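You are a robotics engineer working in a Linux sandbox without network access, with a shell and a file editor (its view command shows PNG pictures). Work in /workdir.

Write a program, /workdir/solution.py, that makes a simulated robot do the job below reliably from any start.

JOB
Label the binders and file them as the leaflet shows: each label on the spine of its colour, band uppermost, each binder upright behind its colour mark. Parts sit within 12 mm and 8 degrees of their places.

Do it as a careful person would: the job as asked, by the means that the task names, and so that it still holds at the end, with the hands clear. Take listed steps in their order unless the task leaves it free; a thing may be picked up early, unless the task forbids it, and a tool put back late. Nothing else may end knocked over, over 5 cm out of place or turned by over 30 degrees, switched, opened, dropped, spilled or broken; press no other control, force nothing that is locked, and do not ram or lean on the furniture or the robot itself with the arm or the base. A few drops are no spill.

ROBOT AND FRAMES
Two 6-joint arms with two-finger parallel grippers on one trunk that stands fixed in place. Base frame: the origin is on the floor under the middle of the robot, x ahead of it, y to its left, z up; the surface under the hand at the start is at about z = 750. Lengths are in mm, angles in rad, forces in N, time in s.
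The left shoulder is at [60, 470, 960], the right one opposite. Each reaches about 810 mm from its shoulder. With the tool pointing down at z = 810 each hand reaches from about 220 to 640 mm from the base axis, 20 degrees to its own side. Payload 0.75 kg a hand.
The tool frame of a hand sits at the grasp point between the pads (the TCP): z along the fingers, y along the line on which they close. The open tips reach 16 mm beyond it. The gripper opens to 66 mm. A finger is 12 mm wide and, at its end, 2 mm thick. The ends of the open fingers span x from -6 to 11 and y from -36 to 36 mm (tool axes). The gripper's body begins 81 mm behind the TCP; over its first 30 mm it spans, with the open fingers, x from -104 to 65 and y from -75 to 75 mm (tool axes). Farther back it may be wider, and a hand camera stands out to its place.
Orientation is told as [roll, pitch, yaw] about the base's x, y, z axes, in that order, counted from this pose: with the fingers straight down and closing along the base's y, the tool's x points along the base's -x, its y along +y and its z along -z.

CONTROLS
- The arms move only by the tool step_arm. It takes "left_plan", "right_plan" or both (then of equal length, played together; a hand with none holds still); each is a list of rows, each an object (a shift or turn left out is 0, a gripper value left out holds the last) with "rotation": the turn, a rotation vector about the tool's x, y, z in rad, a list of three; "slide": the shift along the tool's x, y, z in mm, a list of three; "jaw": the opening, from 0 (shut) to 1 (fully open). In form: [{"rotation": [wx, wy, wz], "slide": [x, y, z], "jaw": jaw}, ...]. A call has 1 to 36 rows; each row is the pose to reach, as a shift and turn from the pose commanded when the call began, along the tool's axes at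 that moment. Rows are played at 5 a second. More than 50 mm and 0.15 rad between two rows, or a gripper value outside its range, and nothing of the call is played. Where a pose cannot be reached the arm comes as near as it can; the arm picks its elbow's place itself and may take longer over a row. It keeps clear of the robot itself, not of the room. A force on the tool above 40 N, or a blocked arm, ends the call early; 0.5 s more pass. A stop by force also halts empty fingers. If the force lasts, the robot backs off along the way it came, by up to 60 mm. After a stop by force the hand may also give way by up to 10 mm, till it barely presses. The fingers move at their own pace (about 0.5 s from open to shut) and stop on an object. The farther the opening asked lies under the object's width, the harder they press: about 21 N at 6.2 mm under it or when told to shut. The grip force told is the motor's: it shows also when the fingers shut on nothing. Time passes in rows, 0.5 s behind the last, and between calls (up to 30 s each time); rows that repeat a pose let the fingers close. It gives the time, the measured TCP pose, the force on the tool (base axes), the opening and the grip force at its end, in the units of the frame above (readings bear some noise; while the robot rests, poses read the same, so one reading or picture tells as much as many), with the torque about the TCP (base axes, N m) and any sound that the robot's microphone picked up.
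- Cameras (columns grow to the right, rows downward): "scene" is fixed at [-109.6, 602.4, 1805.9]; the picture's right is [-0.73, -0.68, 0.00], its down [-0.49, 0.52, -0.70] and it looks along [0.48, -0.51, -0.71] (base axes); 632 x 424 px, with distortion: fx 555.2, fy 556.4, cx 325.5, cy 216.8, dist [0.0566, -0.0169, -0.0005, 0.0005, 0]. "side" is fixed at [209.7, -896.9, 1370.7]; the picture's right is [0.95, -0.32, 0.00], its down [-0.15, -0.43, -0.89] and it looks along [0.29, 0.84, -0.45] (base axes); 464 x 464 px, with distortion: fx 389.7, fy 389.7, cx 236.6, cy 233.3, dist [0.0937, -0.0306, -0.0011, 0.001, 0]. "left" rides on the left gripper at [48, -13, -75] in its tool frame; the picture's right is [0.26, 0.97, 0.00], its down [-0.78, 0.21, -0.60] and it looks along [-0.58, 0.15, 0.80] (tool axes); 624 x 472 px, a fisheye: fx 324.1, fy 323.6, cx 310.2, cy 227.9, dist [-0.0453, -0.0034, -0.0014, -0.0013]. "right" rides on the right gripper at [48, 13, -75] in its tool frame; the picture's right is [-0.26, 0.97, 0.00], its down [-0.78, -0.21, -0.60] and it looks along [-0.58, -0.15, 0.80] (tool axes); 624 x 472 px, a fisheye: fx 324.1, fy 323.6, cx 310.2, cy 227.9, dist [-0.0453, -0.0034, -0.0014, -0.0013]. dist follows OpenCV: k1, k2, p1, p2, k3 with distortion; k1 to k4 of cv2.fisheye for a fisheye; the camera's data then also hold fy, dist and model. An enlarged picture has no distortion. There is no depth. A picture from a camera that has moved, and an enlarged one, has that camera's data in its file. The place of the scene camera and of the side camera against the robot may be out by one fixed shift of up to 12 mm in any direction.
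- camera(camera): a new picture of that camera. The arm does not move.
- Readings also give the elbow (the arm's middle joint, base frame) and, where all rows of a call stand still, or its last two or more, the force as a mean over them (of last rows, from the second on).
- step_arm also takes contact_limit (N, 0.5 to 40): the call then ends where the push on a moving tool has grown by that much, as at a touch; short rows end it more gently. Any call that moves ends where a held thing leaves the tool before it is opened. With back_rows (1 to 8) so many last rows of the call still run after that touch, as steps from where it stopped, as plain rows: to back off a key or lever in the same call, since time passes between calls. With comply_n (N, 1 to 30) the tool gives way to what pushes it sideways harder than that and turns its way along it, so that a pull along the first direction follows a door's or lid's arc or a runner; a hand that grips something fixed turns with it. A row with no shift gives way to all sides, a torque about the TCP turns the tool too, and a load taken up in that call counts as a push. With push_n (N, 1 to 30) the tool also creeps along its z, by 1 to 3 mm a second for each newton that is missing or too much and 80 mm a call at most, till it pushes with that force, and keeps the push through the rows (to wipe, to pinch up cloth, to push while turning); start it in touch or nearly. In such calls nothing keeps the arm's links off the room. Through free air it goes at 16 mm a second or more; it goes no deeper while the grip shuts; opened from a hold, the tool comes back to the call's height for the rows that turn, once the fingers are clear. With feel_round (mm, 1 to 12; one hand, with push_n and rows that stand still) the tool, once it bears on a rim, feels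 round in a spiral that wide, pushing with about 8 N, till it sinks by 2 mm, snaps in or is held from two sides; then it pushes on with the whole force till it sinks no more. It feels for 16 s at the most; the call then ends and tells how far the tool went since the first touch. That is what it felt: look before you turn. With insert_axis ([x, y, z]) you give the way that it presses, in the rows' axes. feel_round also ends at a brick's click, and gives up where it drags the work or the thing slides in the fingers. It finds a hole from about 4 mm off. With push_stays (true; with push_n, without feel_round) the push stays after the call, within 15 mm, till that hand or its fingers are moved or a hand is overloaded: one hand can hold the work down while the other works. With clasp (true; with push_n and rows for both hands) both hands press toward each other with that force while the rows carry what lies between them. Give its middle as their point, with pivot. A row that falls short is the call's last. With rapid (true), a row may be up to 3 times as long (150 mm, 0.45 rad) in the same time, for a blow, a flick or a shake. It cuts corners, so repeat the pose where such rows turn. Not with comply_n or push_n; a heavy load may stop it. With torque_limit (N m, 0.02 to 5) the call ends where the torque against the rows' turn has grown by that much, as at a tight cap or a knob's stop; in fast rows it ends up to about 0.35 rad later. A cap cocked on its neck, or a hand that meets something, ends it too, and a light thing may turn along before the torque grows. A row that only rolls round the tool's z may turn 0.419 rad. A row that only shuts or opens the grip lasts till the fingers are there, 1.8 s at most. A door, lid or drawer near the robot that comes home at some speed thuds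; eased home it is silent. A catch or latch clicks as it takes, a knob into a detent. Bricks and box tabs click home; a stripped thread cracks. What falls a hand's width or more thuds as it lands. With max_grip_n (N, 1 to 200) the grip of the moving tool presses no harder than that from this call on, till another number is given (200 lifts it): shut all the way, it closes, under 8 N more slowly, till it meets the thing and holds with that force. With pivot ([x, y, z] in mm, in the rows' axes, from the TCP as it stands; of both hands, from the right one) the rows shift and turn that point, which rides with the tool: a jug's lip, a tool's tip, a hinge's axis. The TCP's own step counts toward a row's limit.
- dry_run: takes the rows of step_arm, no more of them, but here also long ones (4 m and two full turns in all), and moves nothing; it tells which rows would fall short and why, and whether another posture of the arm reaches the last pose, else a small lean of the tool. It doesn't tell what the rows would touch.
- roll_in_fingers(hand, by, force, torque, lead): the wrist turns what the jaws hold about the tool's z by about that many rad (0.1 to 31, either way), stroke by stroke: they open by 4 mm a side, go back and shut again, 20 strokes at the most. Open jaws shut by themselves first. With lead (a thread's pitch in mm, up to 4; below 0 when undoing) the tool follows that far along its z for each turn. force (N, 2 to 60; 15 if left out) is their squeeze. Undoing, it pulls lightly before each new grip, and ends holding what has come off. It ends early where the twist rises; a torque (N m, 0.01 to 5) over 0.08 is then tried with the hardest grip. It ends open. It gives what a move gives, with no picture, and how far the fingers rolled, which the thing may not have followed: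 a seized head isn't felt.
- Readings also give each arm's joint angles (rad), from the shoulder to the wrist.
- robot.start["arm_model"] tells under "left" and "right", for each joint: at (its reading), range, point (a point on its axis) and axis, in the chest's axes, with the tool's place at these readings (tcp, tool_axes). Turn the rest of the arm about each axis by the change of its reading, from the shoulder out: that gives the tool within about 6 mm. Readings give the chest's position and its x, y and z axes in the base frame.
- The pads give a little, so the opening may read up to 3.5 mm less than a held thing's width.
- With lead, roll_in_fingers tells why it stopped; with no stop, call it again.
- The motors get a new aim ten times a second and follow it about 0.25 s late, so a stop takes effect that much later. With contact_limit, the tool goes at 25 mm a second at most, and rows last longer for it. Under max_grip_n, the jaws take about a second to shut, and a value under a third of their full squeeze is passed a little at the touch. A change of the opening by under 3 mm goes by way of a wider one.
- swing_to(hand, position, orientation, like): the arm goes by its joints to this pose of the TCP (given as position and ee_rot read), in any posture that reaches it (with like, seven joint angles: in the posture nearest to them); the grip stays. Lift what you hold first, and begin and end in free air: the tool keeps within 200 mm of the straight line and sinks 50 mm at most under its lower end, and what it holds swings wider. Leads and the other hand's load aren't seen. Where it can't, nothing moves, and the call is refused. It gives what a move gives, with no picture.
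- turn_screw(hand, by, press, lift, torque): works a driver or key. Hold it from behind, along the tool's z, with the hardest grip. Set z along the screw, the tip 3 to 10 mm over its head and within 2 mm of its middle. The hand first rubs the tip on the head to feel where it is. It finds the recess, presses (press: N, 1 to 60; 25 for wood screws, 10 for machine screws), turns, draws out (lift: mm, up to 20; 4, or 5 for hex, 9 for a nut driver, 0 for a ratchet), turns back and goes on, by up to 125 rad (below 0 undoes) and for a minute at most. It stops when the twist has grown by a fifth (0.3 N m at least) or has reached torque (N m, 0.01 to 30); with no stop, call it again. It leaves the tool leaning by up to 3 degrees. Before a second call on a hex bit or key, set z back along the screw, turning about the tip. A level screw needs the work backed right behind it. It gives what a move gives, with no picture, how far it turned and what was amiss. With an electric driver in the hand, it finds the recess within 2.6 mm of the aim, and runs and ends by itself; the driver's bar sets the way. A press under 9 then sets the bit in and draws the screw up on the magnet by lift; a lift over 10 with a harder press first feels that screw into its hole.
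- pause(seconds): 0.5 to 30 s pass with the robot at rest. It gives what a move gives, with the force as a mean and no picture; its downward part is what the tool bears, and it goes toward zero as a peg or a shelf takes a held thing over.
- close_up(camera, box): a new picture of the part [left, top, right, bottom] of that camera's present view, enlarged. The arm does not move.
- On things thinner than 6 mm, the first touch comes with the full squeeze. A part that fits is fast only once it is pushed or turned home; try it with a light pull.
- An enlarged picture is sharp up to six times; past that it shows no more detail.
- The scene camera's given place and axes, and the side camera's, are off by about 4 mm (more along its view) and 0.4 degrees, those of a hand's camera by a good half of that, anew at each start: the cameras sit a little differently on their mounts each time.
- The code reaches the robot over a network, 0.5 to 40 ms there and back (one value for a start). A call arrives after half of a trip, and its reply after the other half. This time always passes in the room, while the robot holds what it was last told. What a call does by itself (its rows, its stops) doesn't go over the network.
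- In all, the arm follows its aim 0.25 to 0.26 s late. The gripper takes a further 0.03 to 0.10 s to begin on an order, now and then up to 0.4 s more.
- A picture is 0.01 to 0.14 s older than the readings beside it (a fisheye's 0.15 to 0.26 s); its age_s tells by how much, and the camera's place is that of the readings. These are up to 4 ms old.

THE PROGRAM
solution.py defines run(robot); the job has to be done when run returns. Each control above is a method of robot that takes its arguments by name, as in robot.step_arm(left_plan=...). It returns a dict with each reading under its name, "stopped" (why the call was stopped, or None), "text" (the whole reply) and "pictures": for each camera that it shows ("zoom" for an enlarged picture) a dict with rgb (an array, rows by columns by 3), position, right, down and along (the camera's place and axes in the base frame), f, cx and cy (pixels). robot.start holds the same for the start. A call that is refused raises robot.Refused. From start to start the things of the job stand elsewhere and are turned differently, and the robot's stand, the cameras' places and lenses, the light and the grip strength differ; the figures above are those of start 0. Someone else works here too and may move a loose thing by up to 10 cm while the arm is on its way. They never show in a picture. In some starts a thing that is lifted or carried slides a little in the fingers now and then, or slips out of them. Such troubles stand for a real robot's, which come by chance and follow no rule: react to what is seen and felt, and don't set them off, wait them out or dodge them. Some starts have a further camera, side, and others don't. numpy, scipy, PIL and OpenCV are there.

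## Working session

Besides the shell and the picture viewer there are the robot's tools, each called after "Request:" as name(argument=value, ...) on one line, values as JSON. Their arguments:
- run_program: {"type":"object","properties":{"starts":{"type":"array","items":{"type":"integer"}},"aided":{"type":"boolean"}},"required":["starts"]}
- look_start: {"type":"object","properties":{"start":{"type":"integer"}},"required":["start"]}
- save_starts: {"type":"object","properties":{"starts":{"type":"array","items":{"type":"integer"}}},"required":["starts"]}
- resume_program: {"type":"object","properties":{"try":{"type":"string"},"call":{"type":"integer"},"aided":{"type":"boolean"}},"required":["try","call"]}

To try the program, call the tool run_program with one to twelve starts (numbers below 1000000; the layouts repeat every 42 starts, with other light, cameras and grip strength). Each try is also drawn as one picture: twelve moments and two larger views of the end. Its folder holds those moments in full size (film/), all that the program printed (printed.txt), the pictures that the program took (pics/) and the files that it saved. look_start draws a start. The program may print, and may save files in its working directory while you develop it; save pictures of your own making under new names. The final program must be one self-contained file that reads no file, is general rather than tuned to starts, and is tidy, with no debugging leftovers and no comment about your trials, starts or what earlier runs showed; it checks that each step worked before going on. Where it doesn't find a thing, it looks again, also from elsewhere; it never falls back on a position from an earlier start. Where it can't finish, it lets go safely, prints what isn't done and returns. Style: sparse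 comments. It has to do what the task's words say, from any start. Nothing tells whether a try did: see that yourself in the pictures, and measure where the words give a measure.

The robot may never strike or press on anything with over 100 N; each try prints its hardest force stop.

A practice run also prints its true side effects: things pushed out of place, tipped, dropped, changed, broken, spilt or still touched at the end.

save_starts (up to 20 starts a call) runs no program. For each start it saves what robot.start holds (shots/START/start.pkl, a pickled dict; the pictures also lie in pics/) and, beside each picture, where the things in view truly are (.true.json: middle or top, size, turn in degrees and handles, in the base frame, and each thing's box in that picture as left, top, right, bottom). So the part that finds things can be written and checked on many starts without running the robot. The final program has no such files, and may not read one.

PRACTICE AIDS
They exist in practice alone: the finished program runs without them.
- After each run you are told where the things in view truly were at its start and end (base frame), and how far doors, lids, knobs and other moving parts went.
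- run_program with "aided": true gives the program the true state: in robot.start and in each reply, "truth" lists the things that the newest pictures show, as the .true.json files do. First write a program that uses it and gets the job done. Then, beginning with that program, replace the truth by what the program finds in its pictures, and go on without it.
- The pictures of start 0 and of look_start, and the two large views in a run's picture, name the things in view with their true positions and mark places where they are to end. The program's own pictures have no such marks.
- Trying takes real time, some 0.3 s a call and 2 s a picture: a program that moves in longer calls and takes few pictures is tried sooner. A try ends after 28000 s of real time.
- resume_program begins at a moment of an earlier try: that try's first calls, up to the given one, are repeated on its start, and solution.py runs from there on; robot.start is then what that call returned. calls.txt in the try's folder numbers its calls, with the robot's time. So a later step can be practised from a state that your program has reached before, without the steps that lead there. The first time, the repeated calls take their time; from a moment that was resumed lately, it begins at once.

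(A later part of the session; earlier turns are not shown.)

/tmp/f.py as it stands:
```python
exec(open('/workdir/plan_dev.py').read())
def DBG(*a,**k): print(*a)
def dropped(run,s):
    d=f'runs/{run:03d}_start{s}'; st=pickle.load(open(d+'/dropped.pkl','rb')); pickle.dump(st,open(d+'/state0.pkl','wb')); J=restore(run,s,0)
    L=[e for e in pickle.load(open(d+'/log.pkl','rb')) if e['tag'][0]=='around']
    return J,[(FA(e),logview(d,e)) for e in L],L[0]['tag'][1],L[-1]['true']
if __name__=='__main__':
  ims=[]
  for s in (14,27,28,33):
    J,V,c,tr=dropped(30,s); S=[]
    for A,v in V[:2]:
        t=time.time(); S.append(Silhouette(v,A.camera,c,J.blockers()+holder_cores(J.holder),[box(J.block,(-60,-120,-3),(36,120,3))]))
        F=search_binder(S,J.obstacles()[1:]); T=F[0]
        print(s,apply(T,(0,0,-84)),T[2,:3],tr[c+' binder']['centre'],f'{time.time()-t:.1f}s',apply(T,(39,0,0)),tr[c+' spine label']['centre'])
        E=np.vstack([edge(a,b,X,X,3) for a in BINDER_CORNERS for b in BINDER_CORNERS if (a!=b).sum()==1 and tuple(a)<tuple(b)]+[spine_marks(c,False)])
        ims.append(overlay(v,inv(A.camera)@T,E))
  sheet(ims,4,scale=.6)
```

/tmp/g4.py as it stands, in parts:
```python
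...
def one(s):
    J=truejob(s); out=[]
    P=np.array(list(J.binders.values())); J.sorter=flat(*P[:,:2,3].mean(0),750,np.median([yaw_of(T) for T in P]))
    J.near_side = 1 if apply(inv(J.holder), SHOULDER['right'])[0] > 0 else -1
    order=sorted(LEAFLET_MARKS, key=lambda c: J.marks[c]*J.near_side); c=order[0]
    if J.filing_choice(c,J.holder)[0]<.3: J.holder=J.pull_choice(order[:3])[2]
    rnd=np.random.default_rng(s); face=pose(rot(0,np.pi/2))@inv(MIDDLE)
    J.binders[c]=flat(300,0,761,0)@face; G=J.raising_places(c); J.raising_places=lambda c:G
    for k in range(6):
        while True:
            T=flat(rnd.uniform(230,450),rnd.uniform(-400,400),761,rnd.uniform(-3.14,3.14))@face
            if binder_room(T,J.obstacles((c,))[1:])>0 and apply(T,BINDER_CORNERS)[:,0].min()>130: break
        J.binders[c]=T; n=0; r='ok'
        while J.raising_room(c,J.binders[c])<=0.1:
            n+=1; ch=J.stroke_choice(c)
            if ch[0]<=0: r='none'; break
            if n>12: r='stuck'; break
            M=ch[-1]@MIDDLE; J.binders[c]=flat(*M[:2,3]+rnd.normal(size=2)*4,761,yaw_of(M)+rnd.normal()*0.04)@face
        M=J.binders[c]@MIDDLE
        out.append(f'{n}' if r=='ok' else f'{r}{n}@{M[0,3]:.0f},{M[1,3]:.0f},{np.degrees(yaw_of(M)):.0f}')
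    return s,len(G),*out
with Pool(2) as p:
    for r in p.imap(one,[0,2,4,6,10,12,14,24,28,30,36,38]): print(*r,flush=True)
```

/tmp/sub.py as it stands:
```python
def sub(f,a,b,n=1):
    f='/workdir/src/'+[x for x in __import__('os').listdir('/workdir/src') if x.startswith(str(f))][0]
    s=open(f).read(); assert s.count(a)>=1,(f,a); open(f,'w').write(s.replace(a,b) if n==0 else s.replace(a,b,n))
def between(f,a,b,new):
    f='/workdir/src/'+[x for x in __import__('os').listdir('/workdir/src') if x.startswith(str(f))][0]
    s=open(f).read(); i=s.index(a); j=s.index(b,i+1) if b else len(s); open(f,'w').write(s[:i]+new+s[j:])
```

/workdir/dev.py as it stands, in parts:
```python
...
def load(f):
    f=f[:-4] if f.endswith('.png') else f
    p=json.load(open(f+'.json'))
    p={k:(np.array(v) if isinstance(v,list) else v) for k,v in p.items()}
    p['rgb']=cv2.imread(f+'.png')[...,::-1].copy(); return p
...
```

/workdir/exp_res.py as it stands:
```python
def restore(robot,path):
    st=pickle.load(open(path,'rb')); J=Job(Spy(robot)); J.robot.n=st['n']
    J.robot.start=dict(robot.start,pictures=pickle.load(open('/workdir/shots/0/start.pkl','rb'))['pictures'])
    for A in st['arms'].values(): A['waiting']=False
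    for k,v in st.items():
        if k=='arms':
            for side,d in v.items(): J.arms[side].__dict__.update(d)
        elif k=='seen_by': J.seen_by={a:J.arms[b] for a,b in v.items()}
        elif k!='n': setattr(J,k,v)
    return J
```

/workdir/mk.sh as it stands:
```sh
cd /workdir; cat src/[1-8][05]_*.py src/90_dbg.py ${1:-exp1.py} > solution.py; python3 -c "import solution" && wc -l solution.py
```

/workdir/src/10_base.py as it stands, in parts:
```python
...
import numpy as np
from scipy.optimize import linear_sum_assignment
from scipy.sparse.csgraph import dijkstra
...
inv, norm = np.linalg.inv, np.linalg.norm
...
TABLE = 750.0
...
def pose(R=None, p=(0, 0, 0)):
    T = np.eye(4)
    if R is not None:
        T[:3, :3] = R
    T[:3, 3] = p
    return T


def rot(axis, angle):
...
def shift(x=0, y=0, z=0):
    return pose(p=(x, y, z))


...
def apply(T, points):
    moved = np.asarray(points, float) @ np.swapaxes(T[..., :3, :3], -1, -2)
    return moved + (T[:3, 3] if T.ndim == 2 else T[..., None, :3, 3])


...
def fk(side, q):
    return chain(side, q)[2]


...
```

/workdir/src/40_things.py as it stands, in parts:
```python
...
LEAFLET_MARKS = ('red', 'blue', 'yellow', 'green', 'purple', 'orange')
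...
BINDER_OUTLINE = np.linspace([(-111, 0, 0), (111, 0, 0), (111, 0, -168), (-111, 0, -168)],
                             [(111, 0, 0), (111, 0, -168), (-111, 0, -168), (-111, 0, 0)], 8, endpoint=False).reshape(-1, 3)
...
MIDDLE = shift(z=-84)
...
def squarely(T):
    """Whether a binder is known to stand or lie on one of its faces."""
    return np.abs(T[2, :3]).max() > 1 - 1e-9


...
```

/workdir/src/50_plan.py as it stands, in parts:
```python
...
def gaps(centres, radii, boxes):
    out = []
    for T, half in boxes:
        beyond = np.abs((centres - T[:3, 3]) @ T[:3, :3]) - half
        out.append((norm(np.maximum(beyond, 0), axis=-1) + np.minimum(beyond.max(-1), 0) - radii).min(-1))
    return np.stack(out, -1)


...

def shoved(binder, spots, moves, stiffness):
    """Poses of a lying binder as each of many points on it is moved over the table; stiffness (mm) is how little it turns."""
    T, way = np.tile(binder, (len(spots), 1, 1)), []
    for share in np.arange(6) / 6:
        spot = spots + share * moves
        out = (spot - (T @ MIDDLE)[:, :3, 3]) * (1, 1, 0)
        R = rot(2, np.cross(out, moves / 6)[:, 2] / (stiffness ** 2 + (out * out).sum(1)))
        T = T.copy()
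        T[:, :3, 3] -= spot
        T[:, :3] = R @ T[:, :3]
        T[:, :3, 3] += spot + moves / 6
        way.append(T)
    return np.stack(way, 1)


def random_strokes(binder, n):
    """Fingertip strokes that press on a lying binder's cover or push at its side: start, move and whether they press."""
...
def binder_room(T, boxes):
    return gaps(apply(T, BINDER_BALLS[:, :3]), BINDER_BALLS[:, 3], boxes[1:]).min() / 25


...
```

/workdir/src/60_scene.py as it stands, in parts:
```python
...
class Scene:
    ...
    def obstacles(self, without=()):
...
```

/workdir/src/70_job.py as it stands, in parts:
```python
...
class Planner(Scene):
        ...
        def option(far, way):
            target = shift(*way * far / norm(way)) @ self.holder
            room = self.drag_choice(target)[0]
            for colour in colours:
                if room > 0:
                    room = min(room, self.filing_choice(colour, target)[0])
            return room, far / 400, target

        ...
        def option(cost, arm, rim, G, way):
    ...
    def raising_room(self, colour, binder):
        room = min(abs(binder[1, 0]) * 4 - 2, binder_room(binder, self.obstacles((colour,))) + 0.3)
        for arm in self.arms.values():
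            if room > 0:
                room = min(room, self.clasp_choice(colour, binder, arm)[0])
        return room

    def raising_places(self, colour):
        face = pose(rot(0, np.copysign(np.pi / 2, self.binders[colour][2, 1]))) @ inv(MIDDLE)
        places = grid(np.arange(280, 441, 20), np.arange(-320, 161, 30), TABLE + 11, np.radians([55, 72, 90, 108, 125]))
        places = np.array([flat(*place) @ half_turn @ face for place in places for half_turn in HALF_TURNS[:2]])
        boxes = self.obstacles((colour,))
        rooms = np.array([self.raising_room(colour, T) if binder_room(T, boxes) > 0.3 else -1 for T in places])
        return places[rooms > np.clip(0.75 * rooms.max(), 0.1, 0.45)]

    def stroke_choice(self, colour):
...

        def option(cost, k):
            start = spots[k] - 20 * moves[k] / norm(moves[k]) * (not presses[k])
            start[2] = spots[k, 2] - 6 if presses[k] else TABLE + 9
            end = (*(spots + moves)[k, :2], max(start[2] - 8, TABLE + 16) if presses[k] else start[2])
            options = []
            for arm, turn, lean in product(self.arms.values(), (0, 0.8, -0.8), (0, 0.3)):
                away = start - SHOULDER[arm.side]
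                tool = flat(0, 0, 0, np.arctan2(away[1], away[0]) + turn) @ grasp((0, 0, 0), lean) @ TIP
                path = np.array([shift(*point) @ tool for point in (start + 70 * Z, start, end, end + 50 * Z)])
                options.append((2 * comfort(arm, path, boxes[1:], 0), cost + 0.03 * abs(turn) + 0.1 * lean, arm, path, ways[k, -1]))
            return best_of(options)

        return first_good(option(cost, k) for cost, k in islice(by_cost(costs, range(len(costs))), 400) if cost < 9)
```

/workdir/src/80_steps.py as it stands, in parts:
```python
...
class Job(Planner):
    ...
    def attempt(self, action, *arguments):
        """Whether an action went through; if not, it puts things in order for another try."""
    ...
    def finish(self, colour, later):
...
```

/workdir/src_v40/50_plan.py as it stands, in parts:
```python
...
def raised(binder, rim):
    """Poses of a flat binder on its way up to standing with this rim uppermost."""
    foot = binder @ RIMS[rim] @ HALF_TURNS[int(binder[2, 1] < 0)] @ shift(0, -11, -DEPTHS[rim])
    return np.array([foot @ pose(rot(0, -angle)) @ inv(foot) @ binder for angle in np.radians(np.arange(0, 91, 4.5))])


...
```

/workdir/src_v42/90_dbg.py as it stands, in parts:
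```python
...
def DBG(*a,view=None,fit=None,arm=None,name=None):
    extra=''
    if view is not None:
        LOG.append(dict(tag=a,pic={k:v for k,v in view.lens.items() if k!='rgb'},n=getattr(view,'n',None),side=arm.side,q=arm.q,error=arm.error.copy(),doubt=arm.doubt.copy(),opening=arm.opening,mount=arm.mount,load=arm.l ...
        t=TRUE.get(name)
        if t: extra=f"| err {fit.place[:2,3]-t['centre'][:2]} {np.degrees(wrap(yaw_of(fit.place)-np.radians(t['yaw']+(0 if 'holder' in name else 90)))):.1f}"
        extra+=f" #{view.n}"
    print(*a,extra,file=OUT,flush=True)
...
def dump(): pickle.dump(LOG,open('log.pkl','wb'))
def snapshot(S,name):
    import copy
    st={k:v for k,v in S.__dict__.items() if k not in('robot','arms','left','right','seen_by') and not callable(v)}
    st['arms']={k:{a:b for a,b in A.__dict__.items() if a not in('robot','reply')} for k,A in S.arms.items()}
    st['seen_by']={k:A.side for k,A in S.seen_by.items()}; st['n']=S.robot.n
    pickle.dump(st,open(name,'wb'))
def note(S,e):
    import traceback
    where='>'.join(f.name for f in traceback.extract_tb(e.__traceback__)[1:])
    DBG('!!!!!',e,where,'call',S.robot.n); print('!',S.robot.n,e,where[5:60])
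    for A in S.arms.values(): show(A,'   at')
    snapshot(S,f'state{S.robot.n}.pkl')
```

View /workdir/v/a.png

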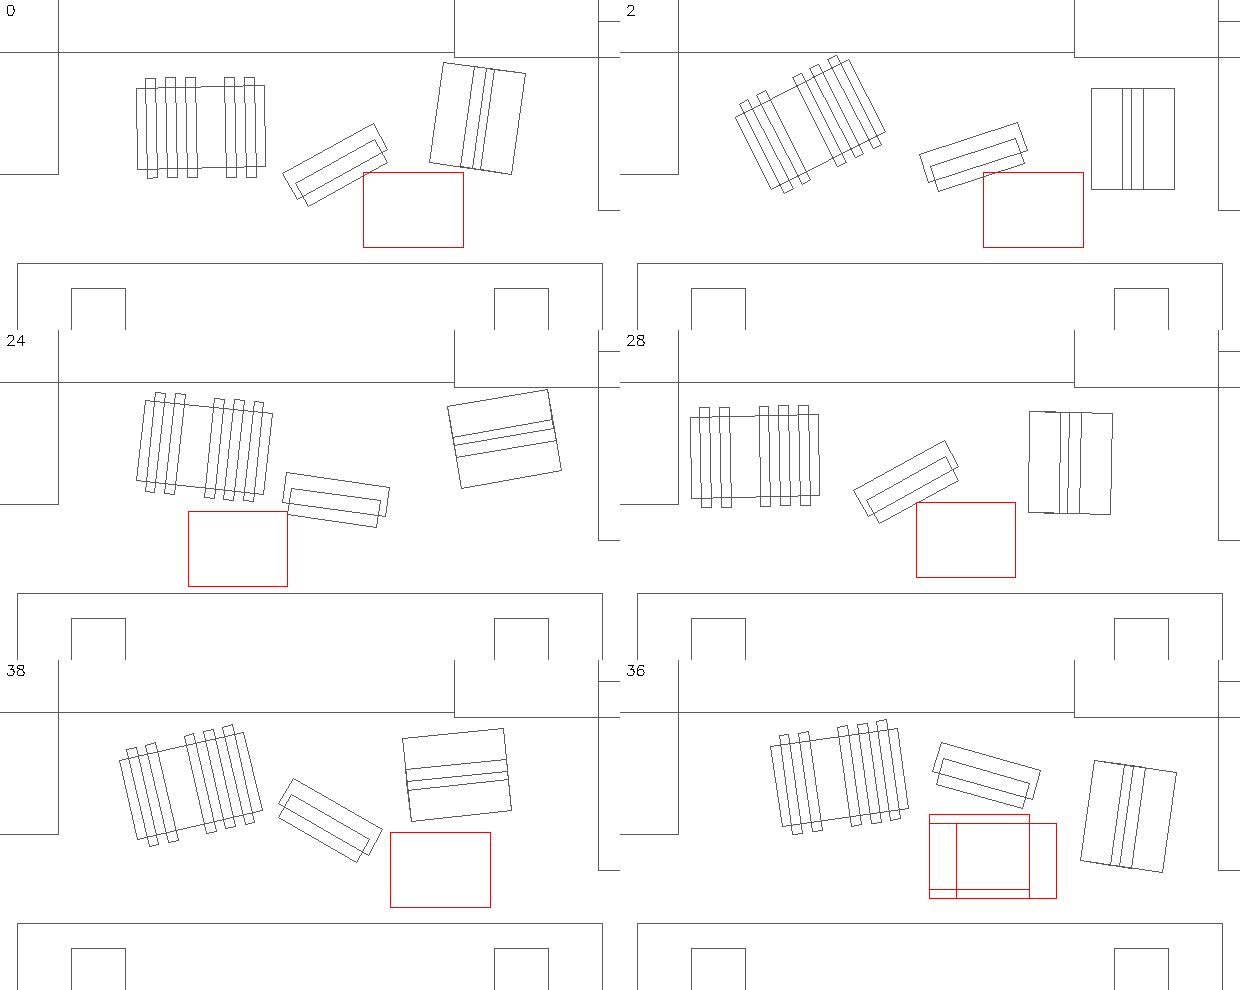

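```bash
cd /workdir; cat > /tmp/e.py <<'EOF'
exec(open('/tmp/sub.py').read())
between(70,'    def raising_places(','        def option(cost, k):','''    def raising_distances(self, colour, walls):
        """For each pose of the grid of lying poses, how long the way is to one from which the binder can be raised."""
        face = pose(rot(0, np.copysign(np.pi / 2, self.binders[colour][2, 1]))) @ inv(MIDDLE)
        x, y, yaw = np.moveaxis(np.indices(LYING_COUNTS), 0, -1).reshape(-1, 3).T * LYING_STEPS[:, None] + LYING_FIRST[:, None]
        T = np.tile(np.eye(4), (len(x), 1, 1))
        T[:, :3, :3], T[:, 0, 3], T[:, 1, 3], T[:, 2, 3] = rot(2, yaw), x, y, TABLE + 11
        T = T @ face
        free, rooms = gaps(apply(T, BINDER_OUTLINE), 0, walls).min(1), np.zeros(len(T))
        for k in np.nonzero((free > 3) & (np.abs(np.sin(yaw)) > 0.8) & (np.abs(x - 340) < 72) & (np.abs(y + 70) < 260))[0]:
            rooms[k] = self.raising_room(colour, T[k])
        left = np.where(rooms > np.clip(0.6 * rooms.max(), 0.1, 0.45), 0, 1e4).reshape(LYING_COUNTS)
        toll = 1 + np.maximum(3 - free, 0).reshape(LYING_COUNTS) / 4
        toll[[0, -1]] = toll[:, [0, -1]] = 60
        for _, axis, sense in product(range(50), range(3), (1, -1)):
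            left = np.minimum(left, np.roll(left, sense, axis) + toll * LYING_STEPS[axis] * (1, 1, 220)[axis])
        return left

    def stroke_choice(self, colour):
        """A stroke of the shut fingers that brings a fallen binder nearer to a place where it can be raised."""
        binder, boxes = self.binders[colour], self.obstacles((colour,))
        # A flat binder slides under the labels' ends, and some way under the robot's platform.
        walls = [(shift(-75 * squarely(binder)) @ boxes[1][0], boxes[1][1])] + [(T, half) for T, half in boxes[2:] if half[2] > 5]
        walls = [(T, half + 500 * np.abs(T[2, :3]).round()) for T, half in walls]
        spots, moves, presses = random_strokes(binder, 5000)
        ways = shoved(binder, spots, moves, np.where(presses, 500, 100))
        ends = ways[:, -1] @ MIDDLE
        cells = (np.c_[ends[:, :2, 3], np.arctan2(ends[:, 1, 0], ends[:, 0, 0])] - LYING_FIRST) / LYING_STEPS
        left = map_coordinates(self.raising_distances(colour, walls), cells.T, order=1, mode='grid-wrap')
        before, free = (gaps(apply(T, BINDER_OUTLINE), 0, walls) for T in (binder, ways))
        costs = (left + 0.05 * norm(moves, axis=1)) / 150 + 60 * (free < np.minimum(before, 3) - 3).any((1, 2))

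''')
sub(70,"if cost < 9)","if cost < 60)")
sub(70,"binder_room(binder, self.obstacles((colour,))) + 0.3)","binder_room(binder, self.obstacles((colour,))) + 0.3)")
sub(50,'def shoved(','''LYING_FIRST, LYING_STEPS, LYING_COUNTS = np.array([164, -700, -np.pi]), np.array([14, 28, np.pi / 12]), (38, 51, 24)


def shoved(''')
sub(10,'from scipy.optimize','from scipy.ndimage import map_coordinates\nfrom scipy.optimize')
EOF
python3 /tmp/e.py; sed -i 's/^    J.binders\[c\]=flat(300,0,761,0)@face; G=.*/    G={}; rd=J.raising_distances; J.raising_distances=lambda c,w: G[0] if 0 in G else G.setdefault(0,rd(c,w))/; s/return s,len(G),\*out/return s,(G[0]==0).sum(),*out/; s/\[0,2,4,6,10,12,14,24,28,30,36,38\]/[0,2,24,28,36,38]/; s/n>12/n>11/' /tmp/g4.py; time OMP_NUM_THREADS=1 python3 /tmp/g4.py
```

```text
0 7 3 3 4 3 7 5
2 3 2 stuck12@270,137,-84 3 4 7 2
24 7 2 2 3 0 1 2
28 5 2 none6@346,-112,39 7 4 11 2
36 29 2 4 1 4 2 2
38 7 stuck12@292,98,-50 stuck12@260,-275,-134 2 stuck12@259,-275,-125 2 3
real	3m34.434s
user	5m34.621s
sys	0m5.074s
```

```bash
cd /workdir; cat > res.sh <<'EOF'
# res.sh run_dir state.pkl [stop]
cat > exp2.py <<E
$(cat /workdir/exp_res.py)
class Done(Exception): pass
def run(robot):
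    d='/workdir/runs/$1/'; S=restore(robot,d+'$2')
    order=sorted(LEAFLET_MARKS, key=lambda colour: S.marks[colour]*S.near_side); c=[c for c in order if c not in S.filed][0]
    S.places_on_block.update(S.labels)
    if '$2'=='dropped.pkl':
        e=[e for e in pickle.load(open(d+'log.pkl','rb')) if e['tag'][0]=='around'][0]; c=e['tag'][1]
        S.last_seen[c+' label'*(c in S.binders)]=e['place']
    def stop(*a): raise Done
    for name in '$3'.split(): setattr(S,name,stop)
    step=S.step
    def stepping(*a):
        snapshot(S,f'step{S.robot.n}.pkl'); DBG('-- step',S.robot.n); step(*a)
    S.step=stepping
    try:
        if hasattr(S,'trouble'): S.attempt(S.recover,S.trouble(S))
        S.finish(c,[k for k in order if k!=c and k not in S.filed]); print('filed',S.filed)
    except Done: print('reached',S.robot.n)
    except Exception as e:
        import traceback; print(traceback.format_exc()[-900:])
    finally: dump()
E
bash /workdir/mk.sh exp2.py
EOF
cat > lg.sh <<'EOF'
d=$(ls -d /workdir/runs/$1* | tail -1); grep -v -e '^  home' -e '^   votes' -e '^held' -e '^at ' -e '^  look' -e '^block' $d/dbg.txt | sed 's/np.float64//g' | cut -c1-${2:-150}
EOF
bash res.sh 030_start33 dropped.pkl take_label
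```

```text
2402 solution.py
```

Request:
resume_program(try="030_start33", call=50, aided=true)

```text
start 33: the program ran to its end; ended at 176 s after 72 calls; force stops 0; side effects: none; picture: runs/043_start33/film.png
truly, at the start (base frame, mm): binder holder middle [602.0, -410.0, 845.0], turned -121.0 degrees; red binder middle [487.0, 256.0, 842.0], turned -101.0 degrees; red spine label middle [503.0, 42.0, 810.0], turned -126.0 degrees; blue binder middle [513.0, 386.0, 842.0], turned -101.0 degrees; blue spine label middle [439.0, -46.0, 810.0], turned -126.0 degrees; yellow binder middle [470.0, 170.0, 842.0], turned -101.0 degrees; yellow spine label middle [524.0, 71.0, 810.0], turned -126.0 degrees; green binder middle [504.0, 343.0, 842.0], turned -101.0 degrees; green spine label middle [418.0, -75.0, 810.0], turned -126.0 degrees; purple binder middle [478.0, 213.0, 842.0], turned -101.0 degrees; purple spine label middle [482.0, 13.0, 810.0], turned -126.0 degrees; orange binder middle [496.0, 299.0, 842.0], turned -101.0 degrees; orange spine label middle [461.0, -17.0, 810.0], turned -126.0 degrees; label block middle [492.0, -17.0, 780.0], turned -126.0 degrees; leaflet middle [689.0, -43.0, 889.0], turned -87.0 degrees; slotted sorter middle [491.0, 278.0, 775.0], turned -101.0 degrees
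truly, at the end (base frame, mm): binder holder middle [602.0, -410.0, 845.0], turned -121.0 degrees; red binder middle [282.0, -21.0, 834.0], turned 174.0 degrees; red spine label middle [503.0, 42.0, 810.0], turned -126.0 degrees; blue binder middle [513.0, 386.0, 842.0], turned -101.0 degrees; blue spine label middle [439.0, -46.0, 810.0], turned -126.0 degrees; yellow binder middle [472.0, 170.0, 842.0], turned -102.0 degrees; yellow spine label middle [524.0, 71.0, 810.0], turned -126.0 degrees; green binder middle [504.0, 343.0, 842.0], turned -101.0 degrees; green spine label middle [418.0, -75.0, 810.0], turned -126.0 degrees; purple binder middle [478.0, 213.0, 842.0], turned -101.0 degrees; purple spine label middle [482.0, 13.0, 810.0], turned -126.0 degrees; orange binder middle [496.0, 299.0, 842.0], turned -101.0 degrees; orange spine label middle [461.0, -17.0, 810.0], turned -126.0 degrees; label block middle [492.0, -17.0, 780.0], turned -126.0 degrees; slotted sorter middle [491.0, 278.0, 775.0], turned -101.0 degrees; leaflet middle [689.0, -43.0, 889.0], turned -87.0 degrees
reached 122
```

```bash
cd /workdir; bash lg.sh 043
```

```text
-- step 50 
binder red 21 15 0.11 7 10 0 | err [ 46.8 180.8] 137.0 #53
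   search -122.0 -122.0 -122.0 -122.0 -122.0 -122.0 -122.0 -122.0 
anyhow red 227 1.0 0 [290.3  70.  761. ] [   0.1 -100.    -0. ]  #53
anyhow red 152 0.75 0 [292.4  72.1 760.9] [  -0.  -100.     0.1]  #56
found red [292.4  72.1 761. ] [ -0. 100.   0.] [ 14.   0.   0. -32.] 
   true ('red binder', [291.0, 73.0, 761.0], 108.0, 90) 
-- step 56 
restand -1 
shove 1.4133446953059892 right [321.6  32.9 781.3] [ 333.1 -185.7  781.3] [ 304.9 -145.8  761. ] -1.229946367124986 
anyhow red 167 0.82 0 [287.3  71.  761.1] [ -0. 100.   0.]  #60
anyhow red 88 1.0 0 [286.1  70.4 761.1] [ -0. 100.  -0.]  #63
touch r 102.6 [316.2  30.9 786.9] e [ 1.  -0.2  5.6] 0.3 F [ -7.1 -12.3   8.1] o 0.0 17.4   
shoved r 107.8 [ 328.5 -180.1  787.5] e [1.7 7.3 6.2] 1.2 F [3.1 7.1 3.8] o 0.0 17.4   
anyhow red 164 0.82 0 [ 303.  -139.7  760.9] [ -0.  100.    0.1]  #73
   turned -1.6280229717788754 
   true ('red binder', [305.0, -137.0, 761.0], 88.0, 90) 
-- step 73 
restand -1 
anyhow red 122 0.79 0 [ 304.5 -137.1  761.1] [ -0.  100.   -0.1]  #77
anyhow red 125 0.89 0 [ 297.8 -137.9  761. ] [  0.1 100.   -0. ]  #86
played l 141.6 [322.5 -42.3 936.3] e [  8.3   9.5 -11.8] 1.6 F [ 2.7  1.  -1.8] o 65.9 1.6   
played r 141.6 [ 331.8 -232.5  947.3] e [  3.9 -10.2  -4.7] 1.7 F [ 0.9 -7.5 -2.8] o 65.9 0.4   
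played l 143.3 [325.9 -42.8 927. ] e [11.8  9.1  3.9] 0.6 F [1.7 7.6 9.4] o 65.9 1.4   
played r 143.3 [ 334.3 -234.4  926.2] e [  6.4 -12.   -0.8] 1.8 F [ 0.9 -9.7  8.1] o 65.9 1.1   
overhang 160 0.76 [ 303.4 -140.   835.2] [0.1 2.2]  #96
   true ('red binder', [310.0, -138.0, 834.0], -177.0, 90) 
played l 147.8 [309.8 -26.7 921.8] e [-1.1 -0.6 -1.3] 0.5 F [ 4.5 -9.4 -0.7] o 65.6 0.1   
played r 147.8 [ 331.1 -248.   926.8] e [-0.1  0.2 -0.2] 0.4 F [ 7.3  3.5 -1.3] o 65.6 0.1   
anyhow red 274 0.93 0 [ 307.3 -136.7  834. ] [  0.  -0. 100.]  #103
-- step 103 
station 0.7160872862706676 [280. -20.] -95.0 
binder red 4 82 0.94 0 24 0 | err [-4.2 -0.3] 1.3 #106
down r 171.9 [278.7 -19.5 912.7] e [-1.4 -0.3  0. ] 0.3 F [3.8 8.6 7.5] o 21.8 23.2   
binder red 4 128 0.97 6 56 0 | err [-3.4  1.1] 0.8 #122
   true ('red spine label', [503.0, 42.0, 810.0], -126.0, 0) ('red binder', [282.0, -21.0, 834.0], 174.0, 90) 
-- step 122 
```

```bash
cd /workdir; cat > res.sh <<'EOF'
# res.sh "run_dir/state.pkl ..." [stop]
cat > exp2.py <<E
$(cat /workdir/exp_res.py)
class Done(Exception): pass
def run(robot):
    def off(f):
        st=pickle.load(open('/workdir/runs/'+f,'rb'))
        return sum(norm(fk(s,a['q'])[:3,3]-robot.start[s+'_position']) for s,a in st['arms'].items())
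    f='/workdir/runs/'+min('$1'.split(),key=off); d=f.rsplit('/',1)[0]+'/'; S=restore(robot,f)
    order=sorted(LEAFLET_MARKS, key=lambda colour: S.marks[colour]*S.near_side); c=[c for c in order if c not in S.filed][0]
    S.places_on_block.update(S.labels)
    if f.endswith('dropped.pkl'):
        e=[e for e in pickle.load(open(d+'log.pkl','rb')) if e['tag'][0]=='around'][0]; c=e['tag'][1]
        S.last_seen[c+' label'*(c in S.binders)]=e['place']
    def stop(*a): raise Done
    for name in '$2'.split(): setattr(S,name,stop)
    step=S.step
    def stepping(*a):
        snapshot(S,f'step{S.robot.n}.pkl'); DBG('-- step',S.robot.n); step(*a)
    S.step=stepping
    try:
        if hasattr(S,'trouble'):
            kind,d=S.trouble; t=Exception.__new__(globals()[kind]); t.__dict__.update(d); del S.trouble
            if 'arm' in d: t.arm=S.arms[d['arm']]
            S.attempt(S.recover,t)
        S.finish(c,[k for k in order if k!=c and k not in S.filed]); print('filed',S.filed)
    except Done: print('reached',S.robot.n)
    except Exception as e:
        import traceback; print(traceback.format_exc()[-900:])
    finally: dump()
E
bash /workdir/mk.sh exp2.py
EOF
python3 - <<'EOF'
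exec(open('/tmp/sub.py').read())
sub(90,"    snapshot(S,f'state{S.robot.n}.pkl')","    S.trouble=(type(e).__name__,{k:(v.side if k=='arm' else v) for k,v in e.__dict__.items()})\n    snapshot(S,f'state{S.robot.n}.pkl'); del S.trouble")
EOF
bash res.sh "030_start14/dropped.pkl 030_start27/dropped.pkl 030_start28/dropped.pkl 030_start11/dropped.pkl" take_label
```

```text
2409 solution.py
```

Request:
resume_program(try="030_start14", call=51, aided=true)

```text
start 14: the program crashed; ended at 67 s after 0 calls; force stops 0; side effects: lb binder orange is still touched; picture: runs/044_start14/film.png
truly, at the start (base frame, mm): binder holder middle [523.0, -378.0, 845.0], turned -24.0 degrees; red binder middle [461.0, 332.0, 842.0], turned -82.0 degrees; red spine label middle [528.0, 51.0, 810.0], turned -75.0 degrees; blue binder middle [444.0, 463.0, 842.0], turned -82.0 degrees; blue spine label middle [556.0, -54.0, 810.0], turned -75.0 degrees; yellow binder middle [473.0, 245.0, 842.0], turned -82.0 degrees; yellow spine label middle [519.0, 85.0, 810.0], turned -75.0 degrees; green binder middle [450.0, 419.0, 842.0], turned -82.0 degrees; green spine label middle [566.0, -89.0, 810.0], turned -75.0 degrees; purple binder middle [467.0, 288.0, 842.0], turned -82.0 degrees; purple spine label middle [538.0, 16.0, 810.0], turned -75.0 degrees; orange binder middle [455.0, 376.0, 842.0], turned -82.0 degrees; orange spine label middle [547.0, -19.0, 810.0], turned -75.0 degrees; slotted sorter middle [458.0, 354.0, 775.0], turned -82.0 degrees; label block middle [567.0, 5.0, 780.0], turned -75.0 degrees; leaflet middle [709.0, 39.0, 889.0], turned -88.0 degrees
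truly, at the end (base frame, mm): binder holder middle [523.0, -378.0, 845.0], turned -24.0 degrees; red binder middle [461.0, 332.0, 842.0], turned -82.0 degrees; red spine label middle [528.0, 51.0, 810.0], turned -75.0 degrees; blue binder middle [444.0, 463.0, 842.0], turned -82.0 degrees; blue spine label middle [556.0, -54.0, 810.0], turned -75.0 degrees; yellow binder middle [473.0, 245.0, 842.0], turned -82.0 degrees; yellow spine label middle [519.0, 85.0, 810.0], turned -75.0 degrees; green binder middle [450.0, 419.0, 842.0], turned -82.0 degrees; green spine label middle [566.0, -89.0, 810.0], turned -75.0 degrees; purple binder middle [467.0, 288.0, 842.0], turned -82.0 degrees; purple spine label middle [538.0, 16.0, 810.0], turned -75.0 degrees; orange binder middle [306.0, 79.0, 802.0], turned 134.0 degrees; orange spine label middle [547.0, -19.0, 810.0], turned -75.0 degrees; label block middle [567.0, 5.0, 780.0], turned -75.0 degrees; leaflet middle [709.0, 39.0, 889.0], turned -88.0 degrees
Traceback (most recent call last):
  File "solution.py", line 2388, in run
    f='/workdir/runs/'+min('030_start14/dropped.pkl 030_start27/dropped.pkl 030_start28/dropped.pkl 030_start11/dropped.pkl'.split(),key=off); d=f.rsplit('/',1)[0]+'/'; S=restore(robot,f)
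                       ~~~^^^^^^^^^^^^^^^^^^^^^^^^^^^^^^^^^^^^^^^^^^^^^^^^^^^^^^^^^^^^^^^^^^^^^^^^^^^^^^^^^^^^^^^^^^^^^^^^^^^^^^^^^^^^^^^^^^^
  File "solution.py", line 2386, in off
    st=pickle.load(open('/workdir/runs/'+f,'rb'))
                   ~~~~^^^^^^^^^^^^^^^^^^^^^^^^^
FileNotFoundError: [Errno 2] No such file or directory: '/workdir/runs/030_start11/dropped.pkl'
```

Request:
resume_program(try="030_start27", call=140, aided=true)

```text
start 27: the program crashed; ended at 186 s after 0 calls; force stops 0; side effects: lb binder orange is still touched; picture: runs/045_start27/film.png
truly, at the start (base frame, mm): binder holder middle [494.0, -303.0, 845.0], turned -68.0 degrees; red binder middle [491.0, 279.0, 842.0], turned -71.0 degrees; red spine label middle [405.0, 43.0, 810.0], turned -91.0 degrees; blue binder middle [448.0, 404.0, 842.0], turned -71.0 degrees; blue spine label middle [404.0, -65.0, 810.0], turned -91.0 degrees; yellow binder middle [519.0, 196.0, 842.0], turned -71.0 degrees; yellow spine label middle [406.0, 79.0, 810.0], turned -91.0 degrees; green binder middle [462.0, 362.0, 842.0], turned -71.0 degrees; green spine label middle [403.0, -101.0, 810.0], turned -91.0 degrees; purple binder middle [505.0, 237.0, 842.0], turned -71.0 degrees; purple spine label middle [405.0, 7.0, 810.0], turned -91.0 degrees; orange binder middle [476.0, 320.0, 842.0], turned -71.0 degrees; orange spine label middle [404.0, -29.0, 810.0], turned -91.0 degrees; label block middle [430.0, -12.0, 780.0], turned -91.0 degrees; slotted sorter middle [483.0, 300.0, 775.0], turned -71.0 degrees; leaflet middle [700.0, 36.0, 889.0], turned -89.0 degrees
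truly, at the end (base frame, mm): binder holder middle [494.0, -303.0, 845.0], turned -68.0 degrees; red binder middle [491.0, 279.0, 842.0], turned -71.0 degrees; red spine label middle [405.0, 43.0, 810.0], turned -91.0 degrees; blue binder middle [448.0, 404.0, 842.0], turned -71.0 degrees; blue spine label middle [404.0, -65.0, 810.0], turned -91.0 degrees; yellow binder middle [519.0, 196.0, 842.0], turned -71.0 degrees; yellow spine label middle [406.0, 79.0, 810.0], turned -91.0 degrees; green binder middle [462.0, 362.0, 842.0], turned -71.0 degrees; green spine label middle [403.0, -101.0, 810.0], turned -91.0 degrees; purple binder middle [505.0, 237.0, 842.0], turned -71.0 degrees; purple spine label middle [405.0, 7.0, 810.0], turned -91.0 degrees; orange binder middle [244.0, -476.0, 804.0], turned -1.0 degrees; orange spine label middle [315.0, -516.0, 760.0], turned -1.0 degrees
Traceback (most recent call last):
  File "solution.py", line 2388, in run
    f='/workdir/runs/'+min('030_start14/dropped.pkl 030_start27/dropped.pkl 030_start28/dropped.pkl 030_start11/dropped.pkl'.split(),key=off); d=f.rsplit('/',1)[0]+'/'; S=restore(robot,f)
                       ~~~^^^^^^^^^^^^^^^^^^^^^^^^^^^^^^^^^^^^^^^^^^^^^^^^^^^^^^^^^^^^^^^^^^^^^^^^^^^^^^^^^^^^^^^^^^^^^^^^^^^^^^^^^^^^^^^^^^^
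  File "solution.py", line 2386, in off
    st=pickle.load(open('/workdir/runs/'+f,'rb'))
                   ~~~~^^^^^^^^^^^^^^^^^^^^^^^^^
FileNotFoundError: [Errno 2] No such file or directory: '/workdir/runs/030_start11/dropped.pkl'
```

```bash
cd /workdir; bash lg.sh 044; echo; bash lg.sh 045
```

```text
(no output)
```

```bash
cd /workdir; ls runs/030_start11 runs/030_start28 runs/030_start29 | tr '\n' ' '; bash res.sh "030_start14/dropped.pkl 030_start27/dropped.pkl 030_start28/dropped.pkl" take_label
```

```text
runs/030_start11: calls.txt dbg.txt film film.png log.pkl pics printed.txt solution.py state128.pkl state129.pkl state141.pkl  runs/030_start28: calls.txt dbg.txt dropped.pkl film film.png log.pkl pics printed.txt solution.py state0.pkl state123.pkl  runs/030_start29: calls.txt dbg.txt dropped.pkl film film.png log.pkl pics printed.txt solution.py state69.pkl 2409 solution.py
```

Request:
resume_program(try="030_start14", call=51, aided=true)

```text
start 14: the program ran to its end; ended at 268 s after 108 calls; force stops 0; side effects: none; picture: runs/046_start14/film.png
truly, at the start (base frame, mm): binder holder middle [523.0, -378.0, 845.0], turned -24.0 degrees; red binder middle [461.0, 332.0, 842.0], turned -82.0 degrees; red spine label middle [528.0, 51.0, 810.0], turned -75.0 degrees; blue binder middle [444.0, 463.0, 842.0], turned -82.0 degrees; blue spine label middle [556.0, -54.0, 810.0], turned -75.0 degrees; yellow binder middle [473.0, 245.0, 842.0], turned -82.0 degrees; yellow spine label middle [519.0, 85.0, 810.0], turned -75.0 degrees; green binder middle [450.0, 419.0, 842.0], turned -82.0 degrees; green spine label middle [566.0, -89.0, 810.0], turned -75.0 degrees; purple binder middle [467.0, 288.0, 842.0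], turned -82.0 degrees; purple spine label middle [538.0, 16.0, 810.0], turned -75.0 degrees; orange binder middle [455.0, 376.0, 842.0], turned -82.0 degrees; orange spine label middle [547.0, -19.0, 810.0], turned -75.0 degrees; slotted sorter middle [458.0, 354.0, 775.0], turned -82.0 degrees; label block middle [567.0, 5.0, 780.0], turned -75.0 degrees; leaflet middle [709.0, 39.0, 889.0], turned -88.0 degrees
truly, at the end (base frame, mm): binder holder middle [523.0, -378.0, 845.0], turned -24.0 degrees; red binder middle [326.0, -84.0, 834.0], turned -171.0 degrees; red spine label middle [528.0, 51.0, 810.0], turned -75.0 degrees; blue binder middle [444.0, 463.0, 842.0], turned -82.0 degrees; blue spine label middle [556.0, -54.0, 810.0], turned -75.0 degrees; yellow binder middle [473.0, 245.0, 842.0], turned -82.0 degrees; yellow spine label middle [519.0, 85.0, 810.0], turned -75.0 degrees; green binder middle [450.0, 419.0, 842.0], turned -82.0 degrees; green spine label middle [566.0, -89.0, 810.0], turned -75.0 degrees; purple binder middle [467.0, 288.0, 842.0], turned -82.0 degrees; purple spine label middle [538.0, 16.0, 810.0], turned -75.0 degrees; orange binder middle [285.0, -208.0, 834.0], turned -105.0 degrees; orange spine label middle [547.0, -19.0, 810.0], turned -75.0 degrees; label block middle [567.0, 5.0, 780.0], turned -75.0 degrees; leaflet middle [709.0, 39.0, 889.0], turned -88.0 degrees
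! 70 the left arm finds no free way ing>step>restand>carry>set_down>go>route>route>route
! 81 the left arm finds no free way ing>step>bring>carry>grip_binder>home_in>go>route>route
! 118 the orange binder is not where it was ing>step>restand>carry>grip_binder
! 127 the orange binder is not where it was ing>step>restand>carry>grip_binder
! 145 the left arm was stopped ing>step>bring>carry>set_down>go>follow>send
! 159 the orange binder is not where it was er>let_go>set_down
filed set()
```

Request:
resume_program(try="030_start27", call=140, aided=true)

```text
start 27: the program ran to its end; ended at 375 s after 106 calls; force stops 1, the hardest at 40 N; side effects: none; picture: runs/047_start27/film.png
truly, at the start (base frame, mm): binder holder middle [494.0, -303.0, 845.0], turned -68.0 degrees; red binder middle [491.0, 279.0, 842.0], turned -71.0 degrees; red spine label middle [405.0, 43.0, 810.0], turned -91.0 degrees; blue binder middle [448.0, 404.0, 842.0], turned -71.0 degrees; blue spine label middle [404.0, -65.0, 810.0], turned -91.0 degrees; yellow binder middle [519.0, 196.0, 842.0], turned -71.0 degrees; yellow spine label middle [406.0, 79.0, 810.0], turned -91.0 degrees; green binder middle [462.0, 362.0, 842.0], turned -71.0 degrees; green spine label middle [403.0, -101.0, 810.0], turned -91.0 degrees; purple binder middle [505.0, 237.0, 842.0], turned -71.0 degrees; purple spine label middle [405.0, 7.0, 810.0], turned -91.0 degrees; orange binder middle [476.0, 320.0, 842.0], turned -71.0 degrees; orange spine label middle [404.0, -29.0, 810.0], turned -91.0 degrees; label block middle [430.0, -12.0, 780.0], turned -91.0 degrees; slotted sorter middle [483.0, 300.0, 775.0], turned -71.0 degrees; leaflet middle [700.0, 36.0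, 889.0], turned -89.0 degrees
truly, at the end (base frame, mm): binder holder middle [500.0, -297.0, 845.0], turned -72.0 degrees; red binder middle [491.0, 279.0, 842.0], turned -71.0 degrees; red spine label middle [405.0, 43.0, 810.0], turned -91.0 degrees; blue binder middle [448.0, 404.0, 842.0], turned -71.0 degrees; blue spine label middle [404.0, -65.0, 810.0], turned -91.0 degrees; yellow binder middle [519.0, 196.0, 842.0], turned -71.0 degrees; yellow spine label middle [406.0, 79.0, 810.0], turned -91.0 degrees; green binder middle [462.0, 362.0, 842.0], turned -71.0 degrees; green spine label middle [403.0, -101.0, 810.0], turned -91.0 degrees; purple binder middle [505.0, 237.0, 842.0], turned -71.0 degrees; purple spine label middle [405.0, 7.0, 810.0], turned -91.0 degrees; orange binder middle [280.0, -262.0, 761.0], turned -17.0 degrees; orange spine label middle [363.0, -303.0, 761.0], turned 88.0 degrees; label block middle [430.0, -12.0, 780.0], turned -91.0 degrees; leaflet middle [700.0, 36.0, 889.0], turned -89.0 degrees
! 196 the right arm was stopped ing>step>restand>shove>slide>follow>send
! 200 the orange binder is not where it was ing>step>restand>raise_binder
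! 234 a move was refused: row 1 steps farther than a row can; nothing moved ing>step>restand>raise_binder>play>together>step_arm
! 243 a move was refused: row 1 steps farther than a row can; nothing moved ing>step>restand>raise_binder>play>together>step_arm
! 246 the orange binder is not where it was ing>step>restand>raise_binder
filed set()
```

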